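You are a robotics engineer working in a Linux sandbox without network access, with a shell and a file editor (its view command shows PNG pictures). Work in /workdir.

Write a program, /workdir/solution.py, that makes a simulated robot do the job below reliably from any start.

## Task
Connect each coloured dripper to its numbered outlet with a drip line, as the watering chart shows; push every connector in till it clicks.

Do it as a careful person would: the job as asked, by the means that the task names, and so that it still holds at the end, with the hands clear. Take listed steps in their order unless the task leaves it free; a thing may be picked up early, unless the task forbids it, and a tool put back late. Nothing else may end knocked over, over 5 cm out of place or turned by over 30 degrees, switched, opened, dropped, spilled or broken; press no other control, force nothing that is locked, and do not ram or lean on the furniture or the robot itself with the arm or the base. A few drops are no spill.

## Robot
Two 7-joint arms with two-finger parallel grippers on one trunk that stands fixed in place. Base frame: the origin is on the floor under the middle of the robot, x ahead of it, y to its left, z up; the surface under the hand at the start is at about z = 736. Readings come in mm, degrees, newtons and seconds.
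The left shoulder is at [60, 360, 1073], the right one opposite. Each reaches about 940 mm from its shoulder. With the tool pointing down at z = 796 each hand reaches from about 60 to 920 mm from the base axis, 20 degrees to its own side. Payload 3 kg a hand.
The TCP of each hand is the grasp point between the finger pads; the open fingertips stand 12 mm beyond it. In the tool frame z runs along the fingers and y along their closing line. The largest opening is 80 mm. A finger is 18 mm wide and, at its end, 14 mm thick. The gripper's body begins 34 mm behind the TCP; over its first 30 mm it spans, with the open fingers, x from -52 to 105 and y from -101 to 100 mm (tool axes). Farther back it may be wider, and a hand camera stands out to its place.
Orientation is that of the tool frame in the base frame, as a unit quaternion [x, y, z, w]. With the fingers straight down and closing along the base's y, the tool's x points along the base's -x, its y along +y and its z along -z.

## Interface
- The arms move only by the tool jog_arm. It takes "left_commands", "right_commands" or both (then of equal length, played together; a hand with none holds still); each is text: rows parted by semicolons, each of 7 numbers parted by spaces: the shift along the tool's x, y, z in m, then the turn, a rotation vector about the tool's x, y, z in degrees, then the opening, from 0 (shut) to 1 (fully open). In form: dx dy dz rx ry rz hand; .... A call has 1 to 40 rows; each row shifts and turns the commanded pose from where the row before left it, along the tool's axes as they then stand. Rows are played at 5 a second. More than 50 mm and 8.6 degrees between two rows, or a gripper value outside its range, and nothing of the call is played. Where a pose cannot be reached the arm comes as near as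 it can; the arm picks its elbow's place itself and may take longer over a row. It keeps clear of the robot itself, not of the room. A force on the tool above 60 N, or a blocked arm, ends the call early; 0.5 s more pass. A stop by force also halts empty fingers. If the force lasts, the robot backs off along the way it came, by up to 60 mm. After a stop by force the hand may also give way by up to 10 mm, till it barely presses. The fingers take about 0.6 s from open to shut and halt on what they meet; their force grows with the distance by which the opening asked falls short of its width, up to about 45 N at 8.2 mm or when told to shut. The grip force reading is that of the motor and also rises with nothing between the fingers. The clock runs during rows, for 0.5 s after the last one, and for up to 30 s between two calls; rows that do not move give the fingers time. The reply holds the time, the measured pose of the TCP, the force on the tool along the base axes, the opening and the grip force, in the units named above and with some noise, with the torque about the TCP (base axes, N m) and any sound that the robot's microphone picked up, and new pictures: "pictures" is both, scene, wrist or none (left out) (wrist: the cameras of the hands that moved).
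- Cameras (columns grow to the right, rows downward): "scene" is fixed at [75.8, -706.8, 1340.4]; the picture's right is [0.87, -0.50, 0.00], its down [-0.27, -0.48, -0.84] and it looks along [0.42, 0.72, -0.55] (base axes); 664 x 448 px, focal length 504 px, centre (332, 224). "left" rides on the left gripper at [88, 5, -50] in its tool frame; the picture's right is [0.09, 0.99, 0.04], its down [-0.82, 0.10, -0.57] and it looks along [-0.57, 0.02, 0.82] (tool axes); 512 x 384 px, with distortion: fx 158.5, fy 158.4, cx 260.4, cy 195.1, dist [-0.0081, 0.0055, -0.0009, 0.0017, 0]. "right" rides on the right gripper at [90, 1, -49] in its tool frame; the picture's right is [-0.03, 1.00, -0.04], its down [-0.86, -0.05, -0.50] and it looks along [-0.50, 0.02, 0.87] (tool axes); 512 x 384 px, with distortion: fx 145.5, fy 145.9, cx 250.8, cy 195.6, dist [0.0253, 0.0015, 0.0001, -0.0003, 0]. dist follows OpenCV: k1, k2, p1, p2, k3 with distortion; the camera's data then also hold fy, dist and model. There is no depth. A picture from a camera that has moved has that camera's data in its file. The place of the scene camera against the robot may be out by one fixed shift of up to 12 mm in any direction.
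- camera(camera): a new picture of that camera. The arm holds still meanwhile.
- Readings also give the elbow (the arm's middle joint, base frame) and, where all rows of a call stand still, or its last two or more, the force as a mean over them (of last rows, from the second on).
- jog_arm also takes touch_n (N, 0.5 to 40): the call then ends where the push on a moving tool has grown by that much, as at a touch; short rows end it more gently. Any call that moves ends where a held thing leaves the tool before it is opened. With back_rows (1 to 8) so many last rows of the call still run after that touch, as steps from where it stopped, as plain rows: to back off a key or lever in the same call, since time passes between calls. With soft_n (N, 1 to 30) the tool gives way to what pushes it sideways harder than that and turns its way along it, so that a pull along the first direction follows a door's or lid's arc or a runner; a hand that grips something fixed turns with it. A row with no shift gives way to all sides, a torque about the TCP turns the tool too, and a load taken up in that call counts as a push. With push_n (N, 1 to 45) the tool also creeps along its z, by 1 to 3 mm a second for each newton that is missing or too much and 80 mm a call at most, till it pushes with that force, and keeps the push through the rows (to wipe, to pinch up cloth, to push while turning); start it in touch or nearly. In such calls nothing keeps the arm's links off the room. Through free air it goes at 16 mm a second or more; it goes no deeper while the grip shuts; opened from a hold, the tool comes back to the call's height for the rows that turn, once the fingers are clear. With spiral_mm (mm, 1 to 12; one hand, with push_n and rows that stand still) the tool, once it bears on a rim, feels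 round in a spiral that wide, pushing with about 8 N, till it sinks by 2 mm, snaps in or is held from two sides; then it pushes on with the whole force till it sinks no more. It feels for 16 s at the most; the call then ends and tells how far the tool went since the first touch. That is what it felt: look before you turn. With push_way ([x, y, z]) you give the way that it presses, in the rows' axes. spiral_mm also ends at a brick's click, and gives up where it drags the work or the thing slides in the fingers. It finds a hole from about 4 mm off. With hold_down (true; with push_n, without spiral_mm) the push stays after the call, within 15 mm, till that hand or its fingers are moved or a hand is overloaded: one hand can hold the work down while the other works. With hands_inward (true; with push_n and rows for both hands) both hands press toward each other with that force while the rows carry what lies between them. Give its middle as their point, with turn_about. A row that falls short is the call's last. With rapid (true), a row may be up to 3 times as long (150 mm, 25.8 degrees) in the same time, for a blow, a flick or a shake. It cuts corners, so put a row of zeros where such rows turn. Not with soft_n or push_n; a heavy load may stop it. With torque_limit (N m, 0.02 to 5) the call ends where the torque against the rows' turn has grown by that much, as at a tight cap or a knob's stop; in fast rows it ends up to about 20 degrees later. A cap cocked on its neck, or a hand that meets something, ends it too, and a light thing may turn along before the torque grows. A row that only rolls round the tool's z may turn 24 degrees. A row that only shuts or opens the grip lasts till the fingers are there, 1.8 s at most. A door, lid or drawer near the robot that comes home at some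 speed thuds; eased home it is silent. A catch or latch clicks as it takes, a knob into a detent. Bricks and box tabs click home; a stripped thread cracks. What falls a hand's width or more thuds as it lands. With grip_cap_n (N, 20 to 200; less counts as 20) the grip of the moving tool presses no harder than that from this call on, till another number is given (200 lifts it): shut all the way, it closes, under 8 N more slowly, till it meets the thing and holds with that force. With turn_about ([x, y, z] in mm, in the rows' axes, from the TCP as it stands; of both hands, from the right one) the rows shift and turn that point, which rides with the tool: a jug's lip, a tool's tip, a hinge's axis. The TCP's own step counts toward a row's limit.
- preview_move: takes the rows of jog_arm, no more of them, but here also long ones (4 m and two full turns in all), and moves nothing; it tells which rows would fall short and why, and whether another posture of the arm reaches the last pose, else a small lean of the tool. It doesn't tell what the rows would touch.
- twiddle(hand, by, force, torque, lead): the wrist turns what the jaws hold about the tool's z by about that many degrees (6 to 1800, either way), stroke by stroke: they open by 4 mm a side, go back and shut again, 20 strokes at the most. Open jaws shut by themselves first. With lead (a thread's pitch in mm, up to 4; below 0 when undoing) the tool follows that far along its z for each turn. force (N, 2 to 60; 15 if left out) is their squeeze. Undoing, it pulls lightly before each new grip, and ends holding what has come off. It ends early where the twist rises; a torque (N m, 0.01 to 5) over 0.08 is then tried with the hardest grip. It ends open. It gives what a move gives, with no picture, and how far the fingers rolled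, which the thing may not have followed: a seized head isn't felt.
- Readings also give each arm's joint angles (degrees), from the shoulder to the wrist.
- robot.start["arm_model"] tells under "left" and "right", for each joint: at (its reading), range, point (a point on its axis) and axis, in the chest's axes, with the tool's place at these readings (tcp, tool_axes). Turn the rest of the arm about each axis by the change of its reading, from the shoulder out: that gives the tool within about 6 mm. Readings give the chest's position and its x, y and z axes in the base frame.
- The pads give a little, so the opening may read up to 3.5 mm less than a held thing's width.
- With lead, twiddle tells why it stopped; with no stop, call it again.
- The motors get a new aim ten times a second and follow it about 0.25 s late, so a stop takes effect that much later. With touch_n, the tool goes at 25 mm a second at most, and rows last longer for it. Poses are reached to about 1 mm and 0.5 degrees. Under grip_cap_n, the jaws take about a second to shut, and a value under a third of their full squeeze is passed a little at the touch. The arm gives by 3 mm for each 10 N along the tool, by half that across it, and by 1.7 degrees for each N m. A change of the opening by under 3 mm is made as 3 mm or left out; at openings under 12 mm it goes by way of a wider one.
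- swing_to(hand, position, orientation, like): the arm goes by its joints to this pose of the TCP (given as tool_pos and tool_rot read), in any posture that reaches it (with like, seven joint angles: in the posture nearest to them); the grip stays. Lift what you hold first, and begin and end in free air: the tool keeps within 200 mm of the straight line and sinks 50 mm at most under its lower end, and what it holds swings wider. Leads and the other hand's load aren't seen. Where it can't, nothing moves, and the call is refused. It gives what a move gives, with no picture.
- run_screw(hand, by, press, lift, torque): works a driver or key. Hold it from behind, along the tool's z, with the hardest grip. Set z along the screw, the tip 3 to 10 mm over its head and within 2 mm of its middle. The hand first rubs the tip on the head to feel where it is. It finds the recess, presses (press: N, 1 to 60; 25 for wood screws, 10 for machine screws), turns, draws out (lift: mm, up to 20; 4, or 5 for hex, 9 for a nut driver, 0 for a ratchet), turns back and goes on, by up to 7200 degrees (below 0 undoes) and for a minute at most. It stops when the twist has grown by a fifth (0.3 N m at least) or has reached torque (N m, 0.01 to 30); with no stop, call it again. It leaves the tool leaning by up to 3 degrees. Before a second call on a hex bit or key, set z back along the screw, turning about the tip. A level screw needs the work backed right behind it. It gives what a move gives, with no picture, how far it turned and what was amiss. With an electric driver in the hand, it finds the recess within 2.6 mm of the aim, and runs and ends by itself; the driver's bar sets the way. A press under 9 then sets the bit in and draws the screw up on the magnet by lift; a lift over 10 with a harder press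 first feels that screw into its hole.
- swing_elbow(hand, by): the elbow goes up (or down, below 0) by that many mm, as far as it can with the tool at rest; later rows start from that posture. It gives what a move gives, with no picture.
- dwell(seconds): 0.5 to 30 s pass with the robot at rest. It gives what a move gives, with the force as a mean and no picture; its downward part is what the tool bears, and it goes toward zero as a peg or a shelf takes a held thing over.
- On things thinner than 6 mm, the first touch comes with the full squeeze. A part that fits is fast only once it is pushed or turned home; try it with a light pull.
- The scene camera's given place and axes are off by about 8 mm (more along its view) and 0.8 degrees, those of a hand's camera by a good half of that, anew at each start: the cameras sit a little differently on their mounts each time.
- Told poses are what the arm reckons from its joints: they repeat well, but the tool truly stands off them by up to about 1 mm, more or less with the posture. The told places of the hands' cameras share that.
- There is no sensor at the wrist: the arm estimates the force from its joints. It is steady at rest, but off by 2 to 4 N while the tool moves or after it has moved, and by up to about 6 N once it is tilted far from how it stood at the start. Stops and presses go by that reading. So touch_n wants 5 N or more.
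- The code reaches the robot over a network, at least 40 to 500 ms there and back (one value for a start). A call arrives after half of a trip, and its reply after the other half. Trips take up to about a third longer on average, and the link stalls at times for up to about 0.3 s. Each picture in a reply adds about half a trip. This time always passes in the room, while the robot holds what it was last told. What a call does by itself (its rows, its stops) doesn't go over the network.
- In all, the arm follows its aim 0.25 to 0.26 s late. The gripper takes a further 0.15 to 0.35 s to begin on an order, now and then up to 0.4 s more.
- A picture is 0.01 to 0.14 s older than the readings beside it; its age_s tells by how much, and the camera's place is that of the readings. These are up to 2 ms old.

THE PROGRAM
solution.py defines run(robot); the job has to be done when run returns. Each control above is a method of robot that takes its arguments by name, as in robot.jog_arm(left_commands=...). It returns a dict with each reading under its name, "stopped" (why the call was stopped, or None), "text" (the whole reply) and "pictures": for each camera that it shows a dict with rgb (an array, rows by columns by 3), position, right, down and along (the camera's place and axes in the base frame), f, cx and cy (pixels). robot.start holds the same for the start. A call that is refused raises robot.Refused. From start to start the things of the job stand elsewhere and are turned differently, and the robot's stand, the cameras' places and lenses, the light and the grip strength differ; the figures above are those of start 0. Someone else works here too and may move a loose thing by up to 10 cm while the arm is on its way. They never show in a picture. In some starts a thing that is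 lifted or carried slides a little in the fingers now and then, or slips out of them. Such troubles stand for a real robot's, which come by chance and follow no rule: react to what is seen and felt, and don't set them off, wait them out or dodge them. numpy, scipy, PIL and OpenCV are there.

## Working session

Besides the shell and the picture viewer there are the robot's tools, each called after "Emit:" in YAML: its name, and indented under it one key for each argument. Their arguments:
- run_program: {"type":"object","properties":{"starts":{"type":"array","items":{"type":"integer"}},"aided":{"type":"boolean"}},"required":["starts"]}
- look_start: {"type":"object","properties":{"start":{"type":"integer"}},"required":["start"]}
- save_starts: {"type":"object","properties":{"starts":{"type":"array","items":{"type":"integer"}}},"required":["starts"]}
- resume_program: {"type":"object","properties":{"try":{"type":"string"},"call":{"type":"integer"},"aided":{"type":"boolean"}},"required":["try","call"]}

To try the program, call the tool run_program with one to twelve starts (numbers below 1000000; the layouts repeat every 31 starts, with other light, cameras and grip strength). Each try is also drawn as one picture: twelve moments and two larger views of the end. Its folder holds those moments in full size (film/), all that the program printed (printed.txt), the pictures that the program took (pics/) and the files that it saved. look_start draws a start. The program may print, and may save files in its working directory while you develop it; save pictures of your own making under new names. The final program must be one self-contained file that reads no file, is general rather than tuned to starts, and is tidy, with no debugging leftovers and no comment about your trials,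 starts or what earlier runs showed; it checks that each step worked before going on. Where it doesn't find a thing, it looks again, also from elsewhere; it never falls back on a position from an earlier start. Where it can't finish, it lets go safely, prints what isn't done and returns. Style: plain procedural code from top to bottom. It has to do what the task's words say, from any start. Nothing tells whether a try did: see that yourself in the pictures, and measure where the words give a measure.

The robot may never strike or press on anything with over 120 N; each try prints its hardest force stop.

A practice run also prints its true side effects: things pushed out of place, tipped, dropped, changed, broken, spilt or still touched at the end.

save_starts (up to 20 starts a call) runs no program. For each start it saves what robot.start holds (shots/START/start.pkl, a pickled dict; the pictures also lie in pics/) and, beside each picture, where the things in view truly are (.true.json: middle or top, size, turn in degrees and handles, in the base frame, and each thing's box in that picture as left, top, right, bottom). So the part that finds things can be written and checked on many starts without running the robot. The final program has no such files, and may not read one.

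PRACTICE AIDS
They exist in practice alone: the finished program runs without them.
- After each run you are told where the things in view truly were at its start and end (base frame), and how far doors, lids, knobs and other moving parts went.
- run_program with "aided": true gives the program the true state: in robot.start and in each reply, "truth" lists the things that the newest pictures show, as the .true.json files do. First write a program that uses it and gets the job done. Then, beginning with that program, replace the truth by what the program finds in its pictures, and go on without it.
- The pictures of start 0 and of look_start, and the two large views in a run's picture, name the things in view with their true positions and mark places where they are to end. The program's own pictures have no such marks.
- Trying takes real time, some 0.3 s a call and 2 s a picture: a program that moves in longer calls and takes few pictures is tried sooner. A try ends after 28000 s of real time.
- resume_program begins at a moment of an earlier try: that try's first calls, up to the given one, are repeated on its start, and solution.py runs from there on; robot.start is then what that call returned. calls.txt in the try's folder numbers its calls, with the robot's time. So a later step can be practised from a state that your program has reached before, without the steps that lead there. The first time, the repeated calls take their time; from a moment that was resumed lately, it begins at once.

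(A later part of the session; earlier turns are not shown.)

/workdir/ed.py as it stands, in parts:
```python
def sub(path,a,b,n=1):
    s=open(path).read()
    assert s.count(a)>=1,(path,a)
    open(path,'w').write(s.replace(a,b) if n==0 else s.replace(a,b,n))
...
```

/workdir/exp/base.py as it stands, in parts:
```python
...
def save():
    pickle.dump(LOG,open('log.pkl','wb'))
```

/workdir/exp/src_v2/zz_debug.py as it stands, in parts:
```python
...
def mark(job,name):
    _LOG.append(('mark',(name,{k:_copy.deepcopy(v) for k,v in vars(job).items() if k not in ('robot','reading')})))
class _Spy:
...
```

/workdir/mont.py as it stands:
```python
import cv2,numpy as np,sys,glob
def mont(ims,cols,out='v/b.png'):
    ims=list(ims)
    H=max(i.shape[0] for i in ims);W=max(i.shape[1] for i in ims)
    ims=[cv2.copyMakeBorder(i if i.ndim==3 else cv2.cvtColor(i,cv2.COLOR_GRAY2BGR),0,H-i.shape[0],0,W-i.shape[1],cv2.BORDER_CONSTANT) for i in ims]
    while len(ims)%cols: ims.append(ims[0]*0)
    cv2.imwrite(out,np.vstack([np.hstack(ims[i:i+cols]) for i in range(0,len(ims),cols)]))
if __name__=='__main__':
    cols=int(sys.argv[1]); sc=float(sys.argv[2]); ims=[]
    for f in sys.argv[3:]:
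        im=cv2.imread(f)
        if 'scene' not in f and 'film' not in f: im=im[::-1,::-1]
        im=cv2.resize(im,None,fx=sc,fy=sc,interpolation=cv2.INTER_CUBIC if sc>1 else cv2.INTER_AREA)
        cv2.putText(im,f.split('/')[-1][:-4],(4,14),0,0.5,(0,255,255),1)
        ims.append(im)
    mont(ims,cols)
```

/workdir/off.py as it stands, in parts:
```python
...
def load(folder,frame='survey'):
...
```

```bash
cd /workdir && cat src/c_station.py src/d_connectors.py; cat exp/press.py; cat ed.py build.sh tt.sh
```

```text
# ---------------------------------------------------------------- ports and chart

def rebase(job, origin, along):
    """Move the bench frame to that origin, with its y axis along that level direction."""
    along = unit(np.array([along[0], along[1], 0.0])) * np.sign(along[1])
    job.origin = job.origin + job.axes @ origin
    job.axes = job.axes @ np.stack([np.cross(along, UP), along, UP], 1)


def dripper_row(job, views):
    """Rough middles of the four coloured drippers, which stand in one row; None if not seen."""
    spots = []
    for view in views:
        for name, pixel, size in colour_blobs(job, view):
            place = at_height(view, sight_lines(view, pixel), 35)[0]
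            depth = (place - view.eye) @ view.axes[:, 2]
            area = size * (depth / view.lens[0, 0]) ** 2 * depth / length(place - view.eye)
            if 600 < area < 4500 and 400 < place[0] < 900 and abs(place[1]) < 650:
                spots.append((name, place))
    best = None
    for (_, one), (_, two) in itertools.combinations(spots, 2):
        along = unit(one - two + 1e-9)
        if length(one - two) > 250 and abs(along[0]) < 0.5:
            near = [(n, p) for n, p in spots if abs((p - one) @ np.cross(along, UP)) < 18]
            if len({n for n, _ in near}) == len(HUES) and len(near) > len(best or []):
                best = near
    return best and [np.median([p for n, p in best if n == name], 0) for name in HUES]


def find_row(job):
    """Set a rough bench frame from the drippers, seen from high up."""
    views = []
    for x, y, z in ((470, 170, 320), (540, 240, 340), (420, 130, 360)):
        views += look_from(job, {h: at(x, SIDE[h] * y, z) for h in HANDS})
        balance_white(job, views, grid(np.arange(450, 520, 4), np.arange(-300, 300, 4), 0))
        row = dripper_row(job, views)
        if row:
            right, left = min(row, key=lambda p: p[1]), max(row, key=lambda p: p[1])
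            rebase(job, (left + right) / 2 * [1, 1, 0], left - right)
            rebase(job, -8 * AHEAD, (0, 1))
            job.row_end = {h: SIDE[h] * length(left - right) / 2 for h in HANDS}
            return
    raise Stuck("the drippers were not found")


def calibrate(job):
    """Look at the bench from several sides to correct both cameras and find its height."""
    middle = {"left": job.row_end["left"] - 180, "right": job.row_end["left"] - 600}
    stances = ((-90, -50, 185, 0, -25, 0), (-125, 40, 165, 50, -20, 0), (-125, 10, 150, 0, -10, 25),
               (-110, 0, 110, 0, 10, 0), (-125, -10, 150, 0, -10, -25), (-125, -40, 165, -50, -20, 0),
               (-90, 60, 185, 0, -25, 0))
    views = []
    for lower in (0, 30):
        for x, y, z, *angles in stances:
            views += look_from(job, {h: at(x, middle[h] + y, z - lower, *angles) for h in HANDS})
        heights = [fit_mount(job, h, [v for v in views if v.hand == h], middle[h]) for h in HANDS]
        if None not in heights and abs(heights[0] - heights[1]) < 3:
            rebase(job, np.mean(heights) * UP, (0, 1))
            for view in views:
                place_view(job, view)
            balance_white(job, views, grid(np.arange(-230, -20, 4), np.arange(-400, 300, 4), 0))
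            return
    raise Stuck("the cameras do not agree on the bench top")


def dark_spots(job, view):
    """Small round dark spots near the plane of the ports, as (eye, ray, colour around)."""
    points = grid(0, view.eye[1] + np.arange(-190, 190, 0.5), np.arange(15, 65, 0.5))
    colours, _ = sample(view, view.rgb * job.gain[view.hand].astype(np.float32), points)
    bright = blur(colours.max(2), 2)
    ring = [(int(11 * np.cos(a)), int(11 * np.sin(a))) for a in np.arange(16) * np.pi / 8]
    around = np.min([np.roll(bright, shift, (0, 1)) for shift in ring], 0)
    pit = blur(bright, 7) - blur(bright, 2.5)
    spots = []
    for r, c in np.argwhere((pit == cv2.dilate(pit, np.ones((9, 9)))) & (bright < 0.82 * around - 0.01)):
        if 12 < r < pit.shape[0] - 12 and 12 < c < pit.shape[1] - 12:
            colour = np.median([colours[r + i, c + j] for i, j in ring], 0)
            spots.append((view.eye, points[r, c] - view.eye, colour))
    return spots


def holes_in_row(job, views):
    """Places and surrounding colours of the holes that lie in one level row, left to right."""
    def on_plane(plane):
        normal = np.array([1.0, -plane[1] / 300, 0.0])
        return eyes + rays * ((plane[0] - eyes @ normal) / (rays @ normal))[:, None]

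    def gaps(plane):
        points = on_plane(plane)
        return points[:, None] - points

    spots = [spot for view in views for spot in dark_spots(job, view)]
    if len(spots) < 10:
        return []
    eyes, rays, colours = map(np.array, zip(*spots))
    plane = max(itertools.product(np.arange(-25.0, 26), np.arange(-16.0, 17)),
                key=lambda p: np.exp(-(length(gaps(p)) / 2) ** 2).sum())
    same = length(gaps(plane)) < 4
    plane = least_squares(lambda p: gaps(p)[same].ravel(), plane, loss="cauchy").x
    points = on_plane(plane)
    level = np.abs(points[:, 2] - np.median(points[same.sum(1) > 1, 2])) < 2.5
    holes = []
    for k in np.argsort(-points[:, 1]):
        group = same[k] & level
        if group.sum() > 1:
            weights = unit(rays[group])[:, 0] ** 4
            holes.append((np.average(points[group], 0, weights), np.median(colours[group], 0)))
            level &= ~group
    return holes


def colour_name(rgb):
    hue, saturation, _ = cv2.cvtColor(np.float32([[rgb]]), cv2.COLOR_RGB2HSV)[0, 0]
    return "white" if saturation < 0.3 else min(HUES, key=lambda name: hue_gap(hue, HUES[name]))


def name_ports(holes):
    """Outlets are five evenly spaced holes on grey, the others are drippers; None if not so."""
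    names = [colour_name(colour) for _, colour in holes]
    for first in range(len(holes) - len(COLOURS) + 1):
        run = slice(first, first + len(COLOURS))
        if set(names[run]) == {"white"} and np.ptp(np.diff([p[1] for p, _ in holes[run]])) < 4:
            names[run] = range(1, len(COLOURS) + 1)
            if len(set(names)) == len(names) == 2 * len(COLOURS):
                return {name: place for name, (place, _) in zip(names, holes)}
    return None


def find_ports(job):
    """Pass along the row, find its ten holes and set the final bench frame by them."""
    left, right = job.row_end["left"], job.row_end["right"]
    views = []
    for shift, height in ((0, 90), (-35, 100), (20, 82)):
        for k in range(5):
            views += look_from(job, {"left": at(-60, left - 10 + shift - 85 * k, height, 0, 24),
                                     "right": at(-60, right + shift + 80 * (4 - k), height, 0, 24)})
        ports = name_ports(holes_in_row(job, views))
        if ports:
            places = {name: job.origin + job.axes @ place for name, place in ports.items()}
            row = list(ports.values())
            rebase(job, ports[3] * [1, 1, 0], row[0] - row[-1])
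            job.ports = {name: (place - job.origin) @ job.axes for name, place in places.items()}
            ys = [place[1] for place in job.ports.values()]
            job.row_end = {"left": max(ys), "right": min(ys)}
            job.limit = {"left": max(ys) + 75, "right": min(ys) - 345}
            trace("ports", job.origin, [p for p in job.ports.values()])
            mark(job, "ports")
            return
    raise Stuck("the outlets and the drippers' holes were not found")


def swatch_column(job, views):
    """Places of the chart's four coloured swatches, which stand one above the other."""
    seen = {name: [] for name in HUES}
    for view in views:
        for name, pixel, _ in colour_blobs(job, view):
            seen[name].append((view.eye, view.axes @ sight_lines(view, pixel)[0]))
    spots = []
    for name, sightings in seen.items():
        for pair in itertools.combinations(sightings, 2):
            point, miss = meeting_point(*map(np.array, zip(*pair)))
            if miss < 2.5 and 120 < point[0] < 400 and abs(point[1]) < 250 and 35 < point[2] < 350:
                spots.append((name, point))
    columns = [[(n, p) for n, p in spots if abs(p[1] - seed[1]) < 6] for _, seed in spots]
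    column = max(columns, key=lambda c: (len({n for n, _ in c}), len(c)), default=[])
    return {name: np.median([p for n, p in column if n == name], 0) for name in {n for n, _ in column}}


def chart_rows(views, swatches):
    """The outlet of each colour; white has the free row that also begins with a number tile."""
    def row_start(row):
        across, down = np.meshgrid(np.arange(0.8, 3.2, 0.05), np.arange(-0.35, 0.36, 0.05))
        points = places[0] + (row + down[..., None]) * step + across[..., None] * [0, length(step), 0]
        strips = [sample(view, view.rgb.mean(2), points) for view in views]
        return sum(grey * ok for grey, ok in strips).sum(0) / (sum(ok for _, ok in strips).sum(0) + 1e-9)

    if len(swatches) < len(HUES):
        return None
    names = sorted(swatches, key=lambda name: -swatches[name][2])
    places = np.array([swatches[name] for name in names])
    drops = places[0, 2] - places[:, 2]
    rows = list(np.round(drops / np.median(np.diff(drops))).astype(int))
    step = (places[-1] - places[0]) / rows[-1]
    if len(set(rows)) < len(rows) or rows[-1] >= len(COLOURS) or np.abs(drops / step[2] + rows).max() > 0.25:
        return None
    usual = np.mean([row_start(row) for row in rows], 0)
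    unlike = {row: np.abs(row_start(row) - usual).mean() / usual.mean()
              for row in range(rows[-1] + 1 - len(COLOURS), len(COLOURS)) if row not in rows}
    trace("chart", unlike, rows, step)
    white = min(unlike, key=unlike.get)
    order = sorted(zip(rows + [white], names + ["white"]))
    return {name: number for number, (_, name) in enumerate(order, 1)} if unlike[white] < 0.15 else None


def read_chart(job):
    views = []
    for height, pitch in ((230, 22), (270, 18), (200, 26)):
        for ys in ((130, -130), (40, -220), (220, -40)):
            views += look_from(job, {h: at(-60, y, height, -y / 6, pitch) for h, y in zip(HANDS, ys)})
        facing = [view for view in views if abs(view.eye[1]) < 200]
        job.chart = chart_rows(facing, swatch_column(job, facing)) or {}
        if job.chart:
            return
    raise Stuck("the watering chart could not be read")


# ---------------------------------------------------------------- seeing connectors

# Round parts along a connector's axis, as (from, to, radius): tail, body and tip; then its line.
CONNECTOR = ((-22.5, -12.5, 4.3), (-12.5, 12.5, 8.0), (12.5, 22.5, 2.5))
LINE_STUB = ((-34.0, -23.0, 2.0),)
RADIUS = 8.0
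LINE_RADIUS = 2.5
COLOUR_BLEED = 0.3              # pixels by which orange spreads beyond an edge


def direction(yaw, tilt=0.0):
    yaw, tilt = np.radians([yaw, tilt])
    return np.array([np.cos(yaw) * np.cos(tilt), np.sin(yaw) * np.cos(tilt), np.sin(tilt)])


def new_connector(centre, axis, match=1.0):
    return SimpleNamespace(centre=centre, axis=axis, match=match, tilt=np.degrees(np.arcsin(axis[2])),
                           yaw=np.degrees(np.arctan2(axis[1], axis[0])))


def orange_share(job, view, least_saturation):
    """How much of each pixel is connector orange, from 0 to 1."""
    hue, saturation, value = cv2.split(hsv_of(job, view))
    sure = (hue_gap(hue, 24) < 11) & (saturation > least_saturation) & (value > 0.18)
    chroma = saturation * value * (hue_gap(hue, 23) < 15)
    full = cv2.dilate(chroma * sure, np.ones((5, 5)))
    return np.clip((chroma / (full + 1e-6) - 0.15) / 0.65, 0, 1) * (full > 0)


def orange_of(job, view):
    if not hasattr(view, "orange"):
        view.orange = orange_share(job, view, 0.5)
    return view.orange


def patch_around(job, views, place, masked=True):
    """The pixels of these views around a place: their rays, sizes, orange and darkness."""
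    columns = []
    for view in views:
        (u, v), depth = project(view, place), (place - view.eye) @ view.axes[:, 2]
        height, width = view.clear.shape
        if not (8 < u < width - 8 and 8 < v < height - 8 and depth > 30):
            continue
        size = depth / view.lens[0, 0]
        stride = max(int(1.2 / size), 1)
        half = int(40 * length(place - view.eye) / depth / size)
        rows, cols = np.mgrid[max(int(v) - half, 0):min(int(v) + half, height):stride,
                              max(int(u) - half, 0):min(int(u) + half, width):stride].reshape(2, -1)
        rays = unit(sight_lines(view, np.c_[cols, rows]) @ view.axes.T)
        near = length(np.cross(rays, place - view.eye)) < 38
        if masked:
            near &= view.clear[rows, cols] > 0
        if near.sum() > 100:
            rows, cols, rays = rows[near], cols[near], rays[near]
            bright = view.rgb[rows, cols].max(1)
            dark = np.clip((0.8 - bright / np.percentile(bright, 60)) / 0.3, 0, 1)
            orange = orange_of(job, view)[rows, cols]
            columns.append((view.eye + 0 * rays, rays, np.full(len(rays), size), orange, dark * (1 - orange)))
    pixels = dict(zip(("eyes", "rays", "size", "orange", "dark"), map(np.concatenate, zip(*columns))))
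    return SimpleNamespace(views=len(columns), **pixels)


def silhouette(patch, centre, axis, parts=CONNECTOR, soft=0.45):
    """How much of each pixel these round parts would cover."""
    cos = patch.rays @ axis
    sin = np.sqrt(np.maximum(1 - cos ** 2, 1e-4))
    offset = patch.eyes - centre
    along = (offset @ axis - cos * np.einsum("ij,ij->i", offset, patch.rays)) / sin
    across = np.abs(np.einsum("ij,ij->i", offset, patch.rays @ np.cross(np.eye(3), axis))) / sin
    gap = np.inf
    for start, end, radius in parts:
        cap = np.abs(cos) * np.sqrt(np.maximum(radius ** 2 - across ** 2, 0))
        beyond = np.abs(along - (start + end) / 2 * sin) - (end - start) / 2 * sin - cap
        gap = np.minimum(gap, np.maximum(across - radius, beyond))
    return 0.5 - 0.5 * np.tanh((gap / patch.size - COLOUR_BLEED) / (2 * soft))


def misfit(values, patch, others=0.0, soft=0.45):
    """Pixel by pixel, how far a connector at (x, y, z, yaw, tilt) is from what is seen."""
    centre, axis = values[:3], direction(*values[3:])
    drawn = np.maximum(silhouette(patch, centre, axis, soft=soft), others)
    line = silhouette(patch, centre, axis, LINE_STUB, soft)
    return np.r_[(drawn - patch.orange) * (1 - 0.7 * patch.dark), 0.7 * line * (1 - patch.dark) * (1 - others)]


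def match_of(values, patch, others=0.0):
    """The share of a connector's outline, and of its close surroundings, that is as expected."""
    centre, axis = values[:3], direction(*values[3:])
    drawn = silhouette(patch, centre, axis)
    around = silhouette(patch, centre, axis, ((-24, 24, RADIUS + 3),))
    wrong = np.abs(np.maximum(drawn, others) - patch.orange) * (1 - 0.7 * patch.dark) * around
    return 1 - wrong.sum() / ((drawn * (1 - others)).sum() + 1e-6)


def fit_lying(patch, seeds, neighbours):
    """The connector that fits a patch best, either way round; flat on the bench is likeliest."""
    def residuals(values, soft):
        raised = np.array([values[2] - RADIUS, values[4] / 3])
        return np.r_[misfit(values, patch, others, soft), raised / (1 + raised ** 2) ** 0.25, min(raised[0], 0)]

    others = np.max([0 * patch.size] + [silhouette(patch, c.centre, c.axis) for c in neighbours], 0)
    best = min(seeds, key=lambda seed: length(residuals(seed, 0.9)))
    fits = []
    for values in (best, best + [0, 0, 0, 180, -2 * best[4]]):
        for soft in (1.0, 0.45):
            fit = least_squares(residuals, values, args=(soft,), x_scale=[1, 1, 1, 4, 4], ftol=2e-3, max_nfev=15)
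            values = fit.x
        fits.append(fit)
    values = min(fits, key=lambda f: f.cost).x
    return new_connector(values[:3], direction(*values[3:]), match_of(values, patch, others))


def fit_near(patch, expected, spread):
    """The connector that fits a patch, about that far (x, y, z, yaw, tilt) from the expected one."""
    def residuals(steps, soft):
        return np.r_[misfit(start + steps * spread, patch, soft=soft), 2 * steps]

    start, steps = np.r_[expected.centre, expected.yaw, expected.tilt], np.zeros(5)
    if not patch.views:
        return new_connector(expected.centre, expected.axis, 0.0)
    for soft in (2.0, 0.45):
        steps = least_squares(residuals, steps, args=(soft,), ftol=1e-4, max_nfev=25).x
    values = start + steps * spread
    return new_connector(values[:3], direction(*values[3:]), match_of(values, patch))


def find_connectors(job, views, xs, ys):
    """The loose connectors between these limits that two or more of the views show."""
    def beside(place, connectors):
        return [c for c in connectors if length(c.centre - place) < 70]

    def blank(connector):
        along = np.clip((points - connector.centre) @ connector.axis, -9, 9)
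        orange[length((points - connector.centre - along[..., None] * connector.axis)[..., :2]) < 11] = 0

    points = grid(np.arange(*xs, 2.0), np.arange(*ys, 2.0), [RADIUS + 2, 30, 50])
    seen = [[sample(view, orange_of(job, view), points[:, :, k]) for k in range(3)] for view in views]
    shares, ok = np.array(seen).transpose(2, 0, 3, 4, 1)
    orange = ((shares * ok).sum(0) - (shares * ok).max(0)) / np.maximum(ok.sum(0) - 1, 1)
    found, plugged = [], [seated(job, port) for port in job.plugged]
    for _ in range(40):
        peaks = blur(np.ascontiguousarray(orange), 2.5) * [1, 0.85, 0.8]
        if peaks.max() < 0.35:
            break
        place = points[np.unravel_index(peaks.argmax(), peaks.shape)]
        orange[length(points - place) < 11] = 0
        patch = patch_around(job, views, place)
        neighbours = beside(place, found + plugged)
        core = silhouette(patch, place, AHEAD, ((-6, 6, 6),)) if patch.views > 1 else None
        if core is None or sum(silhouette(patch, c.centre, c.axis) @ core for c in neighbours) > 0.5 * core.sum():
            continue
        seeds = [np.r_[place[:2] + shift, place[2] - 2, yaw, 0] for yaw in range(0, 360, 30)
                 for shift in ((0, 0), (6, 0), (-6, 0), (0, 6), (0, -6))]
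        connector = fit_lying(patch, seeds, neighbours)
        if connector.match > 0.2:
            found.append(connector)
            blank(connector)
    for k, connector in enumerate(found):
        neighbours = beside(connector.centre, found[:k] + found[k + 1:] + plugged)
        patch = patch_around(job, views, connector.centre)
        if neighbours and patch.views:
            found[k] = fit_lying(patch, [np.r_[connector.centre, connector.yaw, connector.tilt]], neighbours)
    return [connector for connector in found if connector.match > 0.55]


def seated(job, port):
    """A connector as it sits when pushed home in this port."""
    return new_connector(job.ports[port] - 11.5 * AHEAD, AHEAD)


def darkness(views, points):
    """How dark these points are against the bench around them, from 0 to 1."""
    middle = points.reshape(-1, 3).mean(0)
    around = grid(middle[0] + np.arange(-60, 40, 4), middle[1] + np.arange(-60, 60, 4), 0)
    total, count = 0.0, 1e-6
    for view in views:
        bench, bench_ok = sample(view, view.rgb.max(2), around)
        bright, ok = sample(view, view.rgb.max(2), points)
        if bench_ok.any():
            total = total + ok * np.clip((0.85 - bright / np.percentile(bench[bench_ok], 65)) / 0.45, 0, 1)
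            count = count + ok
    return total / count


def line_behind(views, connector):
    """Points every 4 mm along the first 140 mm of a connector's line: the darkest smooth bend."""
    steps = np.arange(1, 36) / 35
    shapes = np.array(list(itertools.product((-6, 0, 6), range(-150, 151, 10), range(-100, 101, 10))))
    headings = np.radians(connector.yaw + 180 + shapes @ [steps ** 0, steps, steps ** 2 - steps])
    tail = (connector.centre - 22 * connector.axis) * [1, 1, 0] + [0, 0, 4]
    points = tail + 4 * np.cumsum(np.stack([np.cos(headings), np.sin(headings), 0 * headings], -1), 1)
    score = np.average(darkness(views, points), 1, 1.5 - steps) - np.abs(shapes).sum(1) / 1500
    return points[score.argmax()]


def clutter(job, views, points):
    """Which points of a 1 mm grid show a line, which a connector, and which are seen at all.

    The gaps between the planks are dark too, but too thin to count as lines.
    """
    lines, orange, seen = np.zeros((3, *points.shape[:2]), bool)
    for view in views:
        bright, ok = sample(view, view.rgb.max(2), points)
        ok &= length((points - view.eye)[..., :2]) < 0.8 * view.eye[2]
        if ok.any():
            bright = np.where(ok, bright, np.median(bright[ok]))
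            bench = cv2.medianBlur((255 * bright).astype(np.uint8), 71) / 255
            tinted = cv2.dilate(sample(view, orange_of(job, view), points)[0], np.ones((3, 3))) > 0.3
            lines |= ok & (blur((1 - bright / (bench + 1e-3)) * ~tinted, 2) > 0.33)
            orange |= ok & tinted
            seen |= ok
    return ndimage.binary_opening(lines, np.ones((2, 2))), orange, seen


def crowding(job, views, connector):
    """0 if no line lies where the fingers come down, 1 if one does, 2 if one would be pinched."""
    along, across = np.meshgrid(np.arange(-60, 61), np.arange(-60, 61))
    lines, _, _ = clutter(job, views, connector.centre - 4 * UP + along[..., None] * direction(connector.yaw)
                          + across[..., None] * direction(connector.yaw + 90))
    between = lines[(np.abs(along - 4) < 18) & (np.abs(across) < 14)].sum()
    under = lines[(np.abs(along + 2) < 12) & (np.abs(np.abs(across) - 20) < 7)].sum()
    return 2 if between + min(under, 25) > 60 else int(under > 15)


def clear_spot(job, cost):
    """A bare spot in the last survey to lay a connector on; cost tells how unhandy each point is."""
    ys = [view.eye[1] for view in job.views]
    points = grid(np.arange(-265, -70), np.arange(min(ys) - 170, max(ys) + 170), 4)
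    lines, orange, seen = clutter(job, job.views, points)
    room = ndimage.distance_transform_edt(~ndimage.maximum_filter(lines | orange | ~seen, (1, 45)))
    worth = np.minimum(room, 45) - cost(points) - np.maximum(np.abs(points[..., 0] + 170) - 45, 0) ** 2 / 15
    for place in job.failed_at:
        worth -= np.maximum(60 - length(points - place), 0) / 3
    best = np.unravel_index(worth.argmax(), worth.shape)
    trace("spot", points[best], "room", room[best], "worth", worth[best])
    return points[best] * [1, 1, 0] + RADIUS * UP



def press(job,hand,port,x,opening,dz,pitch,rise=0,**kw):
    c=job.clicks
    pose = at(x - 30, job.ports[port][1], job.ports[port][2] + dz, 0, pitch)
    job.opening[hand] = 20
    move(job, {hand: [shifted(pose, [-10, 0, 40])]}, step=10)
    if move(job, {hand: [pose]}, step=5, touch_n=7):
        set_fingers(job, hand, opening)
        o=job.reading[hand+'_opening']
        move(job, {hand: [shifted(pose, rise * UP)]})
        push(job, hand, **kw)
        trace('PRESS',opening,dz,pitch,rise,kw,'open',o,job.reading[hand+'_opening'],tool_pose(job,hand)[0]-job.ports[port],force(job,hand),'CLICK' if job.clicks>c else 'none')
    let_go(job, hand)
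    return job.clicks>c
def _run(robot):
    job = SimpleNamespace(
        robot=robot, reading=dict(robot.start, pictures={}), origin=ROUGH_BENCH_HEIGHT * UP, axes=np.eye(3),
        aim={h: read_pose(robot.start, h) for h in HANDS}, opening=dict.fromkeys(HANDS, WIDE),
        mount={h: np.zeros(6) for h in HANDS}, gain={}, held=dict.fromkeys(HANDS),
        last_seen=dict.fromkeys(HANDS), clicks=0, chart={}, plugged=set(), clicked=set())
    find_row(job); calibrate(job); find_ports(job); mark(job,'ready')
    for h in HANDS: park(job,h)
    hand='right'
    V=[(9,9,15),(9,7,15),(0,3,10,2)]
    for k,port in enumerate((1,3,5,'white','green')):
        job.failed_at=[]
        try:
            if not take(job,hand,(-400,20),lambda c: None if c.centre[1]>50 or c.axis[1]>0.3 else c.centre[1]*2): break
            hole=job.ports[port]
            carry(job, {hand: [easy(job,hand,LANE,hole[1],100),presenting(job, hand, hole + [-45, 0, 35])]})
            look_in_hand(job,hand)
            if k==0:
                ready = presenting(job, hand, hole + [-28, 0, 9])
                carry(job, {hand: [ready]}, touch=9)
                play(job, {hand: [np.zeros(6)]*8}, push_n=8, push_way=list(tool_pose(job, hand)[1][0]))
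                trace('RIM',caught_in_hole(job,hand))
                carry(job, {hand: [ready]}); look_in_hand(job,hand)
            ready = presenting(job, hand, hole + [-28, 0, 0.5])
            carry(job, {hand: [shifted(ready, [-4, 0, 18]), ready]}, touch=9)
            c=job.clicks
            play(job, {hand: [np.zeros(6)]*10}, push_n=(9,14)[k%2], spiral_mm=3, push_way=list(tool_pose(job, hand)[1][0]))
            trace('PART',port,in_hand(job,hand).centre-hole,job.clicks>c,caught_in_hole(job,hand))
            let_go(job,hand)
            for i in range(3):
                s=seen_in(job,hand,port)
                if not s or job.clicks>c: break
                press(job,hand,port,s.centre[0],*V[(k//2+i)%3])
            job.plugged.add(port)
            withdraw(job,hand)
        except Mishap as m:
            trace('mishap',m); lay_down(job,hand)
def sub(path,a,b,n=1):
    s=open(path).read()
    assert s.count(a)>=1,(path,a)
    open(path,'w').write(s.replace(a,b) if n==0 else s.replace(a,b,n))
def between(path,a,b,new):
    s=open(path).read()
    i=s.index(a); j=s.index(b,i) if b else len(s)
    open(path,'w').write(s[:i]+new+s[j:])
#!/bin/sh
cd /workdir && cat src/[a-y]_*.py src/zz_debug.py > solution.py && python3 -c "import solution" && (python3 -m pyflakes solution.py 2>/dev/null; true)
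#!/bin/sh
# compact trace
sed -e '1,4d' -e '/(plug_in push_in) (stopped in row/d' -e '/ tug) (stopped in row/d' -e 's/the force on the tool changed by as much as was asked.*/TOUCH/' -e 's/the \(left\|right\) tool went since the first touch/went/' -e 's/; the comm.*//' -e 's/  */ /g' "$1/trace.txt" | cut -c1-${2:-190}
```

```bash
cd /workdir && ./tt.sh runs/015_start39 170 | grep -v "parked\|in hand\|  down\| shut" | sed -n '1,75p'
```

```text
#19 t50.3 chart {-1: np.float64(0.15095269812462625), 4: np.float64(0.29941697567210396)} (0 1 2 3) [-21.6 -0.4 -37.2]
#22 t56.9 chart {-1: np.float64(0.14892468179654086), 4: np.float64(0.3027260893133622)} (0 1 2 3) [-21.5 -0.4 -37.3]
#37 t85.9 survey right ([-228 -166 7 -97 89] [ -25 -318 8 -91 90] [-178 -209 8 -101 90] [-236 -290 7 -116 89] [ -99 -166 7 -87 89])
#37 t85.9 rake right [ -25. -317.8 7.6] -90.64 at -6.10 -251.90 room 9.00
#40 t97.0 down 1.30 [-0.4 -1. -1.6]
#50 t115.9 survey right ([-228 -167 7 -97 89] [-178 -209 8 -101 90] [-236 -290 7 -116 89] [ -99 -166 7 -87 89] [ -63 -320 8 -83 89])
#50 t115.9 ===== red
#55 t126.0 survey right ([-228 -166 7 -97 89] [-178 -208 8 -101 90] [-236 -290 8 -116 89] [ -99 -166 7 -87 89] [ -63 -320 8 -82 89])
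#55 t126.0 ranked ((-51 r 15 -166) (-282 r 15 -208) (-302 r 15 -290) (-171 r None -166) (-209 r None -319))
#58 t139.7 grasp right [-227.4 -166.3 7.7 -96.2 -1.5 91.3] crowded 0 pitch 15 (TRUE [-0.6 -0.5 0.3])
#61 t146.6 down [-0.4 0.6 0.8] [-0.2 -0.3 -0.9] [119. 68. -69. 144. 78. 60. 96.]
#65 t158.8 spot [-186. -83.6 4. ] room 22.47 worth 22.47
#79 t213.7 laid right [ 44. 0. -72. 158. 36. 8. -8.]
#81 t219.4 survey left ([-176 -209 8 -100 91] [-193 -84 7 86 89] [ -99 -166 7 -86 90])
#81 t219.4 ranked ((-108 l 15 -83))
#84 t227.7 grasp left [-193.3 -83.2 7. 85.8 0.3 91.9] crowded 0 pitch 15 (TRUE [0.1 0.2 1. ])
#87 t234.0 down [ 0.2 -0. -0.2] [-2. 0.9 -0.8] [ 92. 52. -41. 105. 29. 46. 111.]
#93 t250.7 tug left True 499.77 ([ 0.9 -3.9 -0.7] [-0.9 2.4 -0.6])
#101 t288.5 .. (plug_in push) (went: [8.5, -2.0, 0.4] heard: snap stopped in row 14 (left hand): it sank and bears again, or is held from two sides
#101 t288.5 pushed [-15.3 384.7 46.1] [-3.1 0.8 1.9] 14.60
#104 t294.7 seen in red [ 1.4 -0.2 0. ] 0.85 (TRUE [-0.4 -0.1 0.4])
#114 t315.2 .. (plug_in push) (went: [11.0, -3.3, 0.2] heard: snap stopped in row 14 (right hand): it sank and bears again, or is held from two sides
#114 t315.2 pushed [-16.3 39.6 46.5] [-4.1 -1.4 3.7] 14.80
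#117 t321.1 seen in 2 [ 0.4 -0.1 -0. ] 0.83 (TRUE [-0.2 -0.6 -0.6])
#122 t330.5 ===== yellow
#127 t339.2 survey right ([-176 -209 8 -100 90] [-236 -290 7 -116 89] [ -99 -166 7 -87 89] [ -63 -320 8 -82 89])
#127 t339.2 ranked ((-102 r 15 -209) (-282 r 15 -290) (-151 r None -166) (-190 r None -319))
#130 t351.4 grasp right [-175.3 -209.2 7.8 -99.7 -1.8 91.3] crowded 1 pitch 15 (TRUE [ 0.1 -0.2 0.2])
#133 t357.7 down [-0. -0.1 0.3] [-1. 0.1 -0.3] [106. 64. -67. 143. 74. 55. 91.]
#137 t367.2 spot [-215. -102.7 4. ] room 45.12 worth 45.00
#151 t423.9 laid right [ 25. -8. -66. 163. 3. 6. 11.]
#153 t428.7 survey left ([ -99 -166 7 -86 90] [-210 -111 7 127 92])
#153 t428.7 ranked ()
#153 t428.7 MISHAP yellow the other end of the line cannot be taken
#158 t438.7 spot [-220. -2.5 4. ] room 45.00 worth 43.33
#172 t507.2 laid right [ -3. -9. -24. 166. -7. 11. 35.]
#174 t511.8 survey left ([-236 -17 7 131 92] [ -99 -166 8 -86 90])
#174 t511.8 ranked ()
#174 t511.8 MISHAP yellow the other end of the line cannot be taken
#179 t521.5 spot [-146. -145.1 4. ] room 37.00 worth 37.00
#193 t580.8 laid right [ 86. -12. -128. 148. -4. 11. 16.]
#195 t585.8 survey left ([ -99 -166 8 -86 90] [-225 -312 8 -103 91] [-150 -157 7 122 90])
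#195 t585.8 ranked ((-1193 l None -166) (-605 l None -156))
#195 t585.8 rake left [-149.7 -156.9 7.5] 122.13 at -124.57 -256.82 room 9.00
#198 t594.5 down 0.40 [-1.1 0.8 -0.4]
#205 t607.5 survey left ([ -99 -166 7 -87 90] [-179 -162 8 122 92] [-226 -312 8 -103 91])
#205 t607.5 ranked ((-1459 l None -166) (-80 l None -162))
#205 t607.5 rake left [-178.8 -162.2 7.6] 121.96 at -139.74 -263.18 room 9.00
#208 t616.2 down 1.60 [-0.3 1.7 0.1]
#215 t628.5 survey left ([-180 -166 8 119 92] [ -99 -166 8 -87 90] [-226 -312 8 -103 91])
#215 t628.5 ranked ((-288 l None -166) (-1526 l None -166))
#215 t628.5 rake left [-180.4 -166. 7.8] 118.64 at -139.60 -266.58 room 9.00
#218 t637.0 down 1.50 [ 0.6 0.4 -0.3]
#225 t649.3 survey left ([ -99 -166 8 -86 90] [-182 -169 7 116 91] [-226 -312 7 -103 90])
#225 t649.3 ranked ((-1520 l None -165) (-407 l None -169))
#225 t649.3 rake left [-181.6 -169. 7.5] 115.72 at -163.10 -270.19 room 9.00
#228 t657.8 down 0.90 [0.4 0.5 0.3]
#235 t670.7 survey left ([ -99 -166 7 -87 90] [-234 -311 7 -102 91] [-187 -175 7 115 90])
#235 t670.7 ranked ((-1877 l None -166) (-690 l None -174))
#235 t670.7 rake left [-186.9 -174.8 6.9] 115.15 at -169.23 -275.89 room 9.00
#238 t679.3 down 0.60 [-0.2 1.2 -0.2]
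#245 t691.9 survey left ([ -99 -166 7 -86 90] [-242 -309 8 -106 92] [-190 -180 7 111 91])
#245 t691.9 ranked ((-1983 l None -166) (-724 l None -179))
#245 t691.9 rake left [-190.3 -180. 7.4] 111.06 at -178.74 -280.62 room 9.00
#248 t700.6 down 0.40 [-0.7 0.3 -1.3]
#255 t712.8 survey left ([ -99 -166 8 -87 91] [-196 -185 8 111 91] [-250 -307 8 -109 91])
#255 t712.8 ranked ((-2151 l None -166) (-773 l None -185))
#255 t712.8 rake left [-196.5 -185.4 7.6] 110.66 at -185.55 -285.92 room 9.00
#258 t721.7 down 0.90 [0. 0.4 0.2]
#263 t730.6 MISHAP yellow the other end of the line cannot be taken
#268 t740.0 spot [-221. 0.9 4. ] room 45.00 worth 42.60
#282 t810.5 laid right [ -5. -9. -20. 166. -5. 11. 34.]
#284 t815.8 survey left ([-239 -10 7 130 91] [ -99 -166 8 -87 91])
#284 t815.8 ranked ()
#284 t815.8 MISHAP yellow the other end of the line cannot be taken
```

```bash
cd /workdir && ls runs/015_start43 runs/015_start43/film; ls runs/015_start43/pics | tail -30 | tr '\n' ' '; cat runs/015_start43/printed.txt | tail; ls -la runs/015_start43/log.pkl runs/015_start39/log.pkl; ./tt.sh runs/015_start39 170 | tail -12
```

```text
runs/015_start43:
calls.txt
film
film.png
log.pkl
pics
printed.txt
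solution.py

runs/015_start43/film:
00_0s.png
01_41s.png
02_81s.png
03_122s.png
04_181s.png
05_274s.png
06_431s.png
07_594s.png
08_782s.png
09_914s.png
10_1073s.png
11_1231s.png
590_right.json 590_right.png 591_right.json 591_right.png 592_right.json 592_right.png 599_right.json 599_right.png 600_right.json 600_right.png 601_right.json 601_right.png 602_right.json 602_right.png 603_right.json 603_right.png 609_left.json 609_left.png 610_left.json 610_left.png 611_left.json 611_left.png 612_left.json 612_left.png 613_left.json 613_left.png 614_left.json 614_left.png 615_left.json 615_left.png white: no loose line can be taken
white: there is no room for the fingers
white: there is no room for the fingers
white: there is no room for the fingers
white: there is no room for the fingers
Cannot go on: debug: too many mishaps
Not connected: green, white
-rw-r--r-- 1 agent agent 335974506 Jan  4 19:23 runs/015_start39/log.pkl
-rw-r--r-- 1 agent agent 735692098 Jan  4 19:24 runs/015_start43/log.pkl
#355 t997.1 survey left ([ -99 -166 8 -86 91] [-189 -132 8 110 91] [-257 -305 8 -108 91])
#355 t997.1 ranked ((-745 l None -131))
#355 t997.1 rake left [-189.5 -132. 7.7] 110.29 at -179.09 -232.44 room 9.00
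#358 t1005.7 down 0.70 [-0.9 1.1 0.1]
#365 t1018.7 survey left ([-198 -137 7 110 92] [ -99 -166 8 -86 90] [-260 -306 8 -105 91])
#365 t1018.7 ranked ((-607 l None -137))
#365 t1018.7 rake left [-197.7 -137. 7.5] 110.24 at -187.46 -237.51 room 9.00
#368 t1027.5 down 1.20 [-0.1 0.2 -0.1]
#373 t1037.1 MISHAP yellow the other end of the line cannot be taken
#377 t1050.1 .. (park withdraw) (heard: thud, thud)
#381 t1055.9 parked right [ 21. -13. -56. 149. -17. 39. -6.]
#381 t1055.9 real 2005.04 cpu 33.42 pics 116
```

```bash
cd /workdir && du -sh runs | tail -1; df -h . | tail -1; python3 - <<'E'
import pickle,glob,os
for f in glob.glob('runs/01[2-6]*/log.pkl'):
    if os.path.getsize(f)>80e6:
        try:
            L=pickle.load(open(f,'rb'))
            for k,r in L:
                if k=='mark': r[1].pop('views',None)
            pickle.dump(L,open(f,'wb')); print(f,os.path.getsize(f)//1e6)
        except Exception as e:
            print(f,e); os.remove(f)
from ed import *
sub('src/zz_debug.py',"('robot','reading')","('robot','reading','views')")
from PIL import Image
ims=[Image.open('runs/015_start43/film/11_1231s.png').convert('RGB')]+[Image.open(f'runs/015_start43/pics/{n}_right.png').convert('RGB') for n in (590,591)]
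W=Image.new('RGB',(1024,ims[0].height+384)); W.paste(ims[0],(0,0)); W.paste(ims[1],(0,ims[0].height)); W.paste(ims[2],(512,ims[0].height)); W.save('v/a.png')
E
ls runs/015_start43/pics | grep png | tr '\n' ' ' | sed 's/.png//g' | cut -c700-
```

```text
8.2G	runs
/dev/vda        252G  9.9G   72G  13% /
runs/016_start44/log.pkl 33.0
runs/015_start36/log.pkl 53.0
runs/015_start47/log.pkl 60.0
runs/015_start44/log.pkl 58.0
runs/015_start39/log.pkl 35.0
runs/016_start0/log.pkl 34.0
runs/016_start47/log.pkl 31.0
runs/015_start43/log.pkl Ran out of input
runs/016_start19/log.pkl 34.0
_right 168_right 169_right 195_left 196_left 197_left 198_left 199_left 215_left 221_left 229_right 235_right 242_right 243_right 244_right 245_right 246_right 256_right 257_right 258_right 259_right 260_right 270_right 271_right 272_right 273_right 274_right 275_right 276_right 277_right 290_right 291_right 292_right 293_right 294_right 295_right 296_right 297_right 322_left 323_left 324_left 325_left 326_left 341_left 347_left 355_right 361_right 370_right 371_right 372_right 373_right 375_right 383_right 384_right 385_right 386_right 387_right 396_right 398_right 399_right 400_right 401_right 410_right 411_right 412_right 413_right 414_right 424_right 425_right 426_right 427_right 428_right 434_left 435_left 436_left 437_left 446_left 447_left 449_left 450_left 459_left 460_left 461_left 462_left 471_left 472_left 473_left 474_left 484_left 485_left 486_left 487_left 496_left 497_left 498_left 499_left 509_left 510_left 511_left 512_left 526_right 527_right 528_right 529_right 530_right 536_right 537_right 538_right 540_right 541_right 542_right 543_right 544_right 550_right 551_right 552_right 553_right 554_right 560_left 561_left 562_left 563_left 573_left 574_left 575_left 576_left 577_left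 578_left 579_left 585_right 586_right 587_right 588_right 589_right 590_right 591_right 592_right 599_right 600_right 601_right 602_right 603_right 609_left 610_left 611_left 612_left 613_left 614_left 615_left 
```

View /workdir/v/a.png

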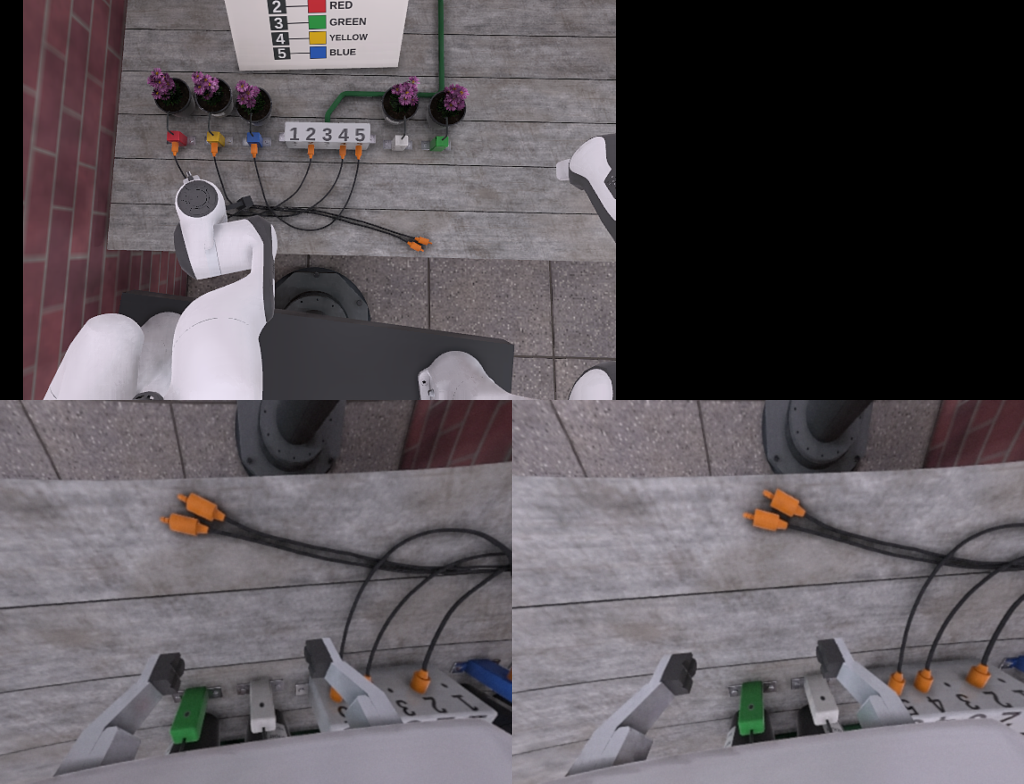

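```bash
cd /workdir && grep -h "chart {" runs/*/trace.txt | sed -e 's/np.float64//g' -e 's/\(0\.[0-9][0-9][0-9]\)[0-9]*/\1/g' | cut -d' ' -f4- | sort -u | cut -c1-60 | head -40; python3 - <<'E'
import json,glob
d=json.load(open(sorted(glob.glob('/workdir/shots/8/pics/*scene.true.json')+glob.glob('/workdir/shots/8/*scene*.true.json'))[0]))
L=d if isinstance(d,list) else d.get('things',d)
for t in L:
    if 'connector' in t['name']: print(t); break
E
```

```text
{-1: (0.043), 4: (0.242)} (0 1 2 3) [-18.8   2.2 -33.2]
{-1: (0.047), 4: (0.243)} (0 1 2 3) [-18.3   2.4 -32.9]
{-1: (0.048), 4: (0.256)} (0 1 2 3) [-20.6  -1.2 -35.2]
{-1: (0.049), 4: (0.254)} (0 1 2 3) [-20.7  -1.3 -35.6]
{-1: (0.051), 4: (0.249)} (0 1 2 3) [-18.5   2.3 -32.9]
{-1: (0.052), 4: (0.255)} (0 1 2 3) [-18.6   2.3 -32.9]
{-1: (0.060), 4: (0.283)} (0 1 2 3) [-22.   -0.6 -37.6]
{-1: (0.061), 4: (0.282)} (0 1 2 3) [-21.8  -0.6 -37.6]
{-1: (0.062), 4: (0.279)} (0 1 2 3) [-20.8  -0.5 -36.7]
{-1: (0.064), 4: (0.278)} (0 1 2 3) [-20.   -0.1 -35. ]
{-1: (0.068), 4: (0.253)} (0 1 2 3) [-19.   -2.7 -34.7]
{-1: (0.068), 4: (0.283)} (0 1 2 3) [-20.9  -0.4 -36.5]
{-1: (0.069), 4: (0.271)} (0 1 2 3) [-19.8   0.1 -34.9]
{-1: (0.070), 4: (0.282)} (0 1 2 3) [-20.8  -0.2 -36.7]
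{-1: (0.073), 4: (0.317)} (0 1 2 3) [-20.8  -0.3 -35.8]
{-1: (0.080), 4: (0.246)} (0 1 2 3) [-19.5  -0.4 -33. ]
{-1: (0.148), 4: (0.302)} (0 1 2 3) [-21.5  -0.4 -37.3]
{-1: (0.150), 4: (0.299)} (0 1 2 3) [-21.6  -0.4 -37.2]
{-1: (0.162), 4: (0.293)} (0 1 2 3) [-21.6  -0.4 -37.3]
{'name': 'line connector', 'centre': [484.0, 350.0, 755.0], 'size': [16.0, 16.0, 45.0], 'yaw': -11.0, 'tilt': 90, 'foot_top_z': [745.0, 764.0]}
```

```bash
cd /workdir && cat off.py | head -40; cat > t8.py <<'E'
import json,glob,numpy as np
for s in list(range(31))+[48]:
    T={}
    for f in glob.glob(f'shots/{s}/pics/*.true.json')+glob.glob(f'shots/{s}/*.true.json'):
        d=json.load(open(f)); L=d if isinstance(d,list) else d['things']
        for t in L: T[(t['name'],tuple(t['centre']))]=t
    C=[t for t in T.values() if t['name']=='line connector']
    D=[t for t in T.values() if 'dripper' in t['name']]
    if len(D)<2: print(s,set(k[0] for k in T)); continue
    D.sort(key=lambda t:t['centre'][1]); a=np.subtract(D[-1]['centre'],D[0]['centre']); rot=np.degrees(np.arctan2(a[1],a[0]))-90
    C.sort(key=lambda t:-t['centre'][1])
    print(s,int(rot),[int(round((t['yaw']-rot+90)%180-90)) for t in C])
E
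python3 t8.py
```

```text
import pickle,glob,sys,os
import numpy as np, cv2
from types import SimpleNamespace
np.set_printoptions(precision=1,suppress=True,linewidth=200)
SRC=[f for f in sorted(glob.glob('src/[a-y]_*.py'))]
for f in SRC: exec(compile(open(f).read(),f,'exec'),globals())
def trace(*a): print(*a)
def mark(*a): pass
from mont import mont
def load(folder,frame='survey'):
    log=pickle.load(open(folder+'/log.pkl','rb'))
    marks={}
    for k,r in log:
        if k=='mark': marks[r[0]]=r[1]
    job=SimpleNamespace(**marks[frame])
    groups={};cur=[];truth={}
    n=-1
    for k,r in log:
        if k=='mark': groups.setdefault(r[0],[]).extend(cur);cur=[];continue
        n+=1
        if 'left_tool_pos' in r: job.reading=r
        for c,p in r['pictures'].items():
            if c=='scene': continue
            v=new_view(job,c,dict(p,rgb=cv2.imdecode(p['rgb'],1))); v.call=n; v.truth=r.get('truth'); v.reading=job.reading; cur.append(v)
    groups['end']=cur
    return job,groups,log
def bgr(x): return (np.clip(x,0,1)*255).astype(np.uint8)[...,::-1].copy()
def load9(s):
    job,g,log=load(f'runs/009_start{s}')
    holes=holes_in_row(job,g['ports'])
    row=[h[0] for h in holes]
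    rebase(job,row[-5]*[1,1,0],row[0]-row[-1])
    for k in g:
        for v in g[k]: place_view(job,v)
    return job,g,log
def true_conns(job,truths):
    out={}
    for tr in truths:
        lines=[t for t in tr or [] if t['name']=='drip line']
        for t in tr or []:
0 {'potted aster', 'drip line', 'line connector'}
1 {'potted aster', 'drip line', 'line connector'}
2 {'potted aster', 'drip line', 'line connector'}
3 {'potted aster', 'drip line', 'line connector'}
4 {'potted aster', 'drip line', 'line connector'}
5 {'potted aster', 'drip line', 'line connector'}
6 {'potted aster', 'drip line', 'line connector'}
7 {'potted aster', 'drip line', 'line connector'}
8 {'potted aster', 'drip line', 'line connector'}
9 {'potted aster', 'drip line', 'line connector'}
10 {'potted aster', 'drip line', 'line connector'}
11 {'potted aster', 'drip line', 'line connector'}
12 {'potted aster', 'drip line', 'line connector'}
13 {'potted aster', 'drip line', 'line connector'}
14 {'potted aster', 'drip line', 'line connector'}
15 {'potted aster', 'drip line', 'line connector'}
16 {'potted aster', 'drip line', 'line connector'}
17 set()
18 {'potted aster', 'drip line', 'line connector'}
19 {'potted aster', 'drip line', 'line connector'}
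20 {'potted aster', 'drip line', 'line connector'}
21 {'potted aster', 'drip line', 'line connector'}
22 {'potted aster', 'drip line', 'line connector'}
23 {'potted aster', 'drip line', 'line connector'}
24 {'potted aster', 'drip line', 'line connector'}
25 {'potted aster', 'drip line', 'line connector'}
26 {'potted aster', 'drip line', 'line connector'}
27 {'potted aster', 'drip line', 'line connector'}
28 {'potted aster', 'drip line', 'line connector'}
29 {'potted aster', 'drip line', 'line connector'}
30 {'potted aster', 'drip line', 'line connector'}
48 {'potted aster', 'drip line', 'line connector'}
```

```bash
cd /workdir && sed -i "s/'dripper' in/'aster' in/" t8.py && python3 t8.py | tr -d ','; sed -n '/def load_views/,$p' off.py
```

```text
0 {'drip line' 'potted aster' 'line connector'}
1 {'drip line' 'potted aster' 'line connector'}
2 {'drip line' 'potted aster' 'line connector'}
3 {'drip line' 'potted aster' 'line connector'}
4 {'drip line' 'potted aster' 'line connector'}
5 -1 [6 -18 1 -3 -15 14 2 -13 -18]
6 {'drip line' 'potted aster' 'line connector'}
7 {'drip line' 'potted aster' 'line connector'}
8 {'drip line' 'potted aster' 'line connector'}
9 {'drip line' 'potted aster' 'line connector'}
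10 {'drip line' 'potted aster' 'line connector'}
11 {'drip line' 'potted aster' 'line connector'}
12 {'drip line' 'potted aster' 'line connector'}
13 {'drip line' 'potted aster' 'line connector'}
14 {'drip line' 'potted aster' 'line connector'}
15 {'drip line' 'potted aster' 'line connector'}
16 {'drip line' 'potted aster' 'line connector'}
17 set()
18 {'drip line' 'potted aster' 'line connector'}
19 {'drip line' 'potted aster' 'line connector'}
20 {'drip line' 'potted aster' 'line connector'}
21 {'drip line' 'potted aster' 'line connector'}
22 {'drip line' 'potted aster' 'line connector'}
23 {'drip line' 'potted aster' 'line connector'}
24 {'drip line' 'potted aster' 'line connector'}
25 {'drip line' 'potted aster' 'line connector'}
26 {'drip line' 'potted aster' 'line connector'}
27 {'drip line' 'potted aster' 'line connector'}
28 {'drip line' 'potted aster' 'line connector'}
29 {'drip line' 'potted aster' 'line connector'}
30 {'drip line' 'potted aster' 'line connector'}
48 {'drip line' 'potted aster' 'line connector'}
def load_views(folder):
    """job (last mark) and dict call -> view, list of (call,name) marks"""
    log=pickle.load(open(folder+'/log.pkl','rb'))
    job=SimpleNamespace(**[r[1] for k,r in log if k=='mark'][-1])
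    V={};marks=[];n=-1;R=[]
    for k,r in log:
        if k=='mark': marks.append((n,r[0],r[1]));continue
        n+=1;R.append(r)
    class Lazy(dict):
        def __missing__(s,n):
            m=n
            while 'left_tool_pos' not in R[m]: m-=1
            job.reading=R[m]
            c,p=[(c,p) for c,p in R[n]['pictures'].items() if c!='scene'][0]
            s[n]=new_view(job,c,dict(p,rgb=cv2.imdecode(p['rgb'],1))); s[n].call=n; s[n].truth=R[n].get('truth'); return s[n]
    return job,Lazy(),marks,R
```

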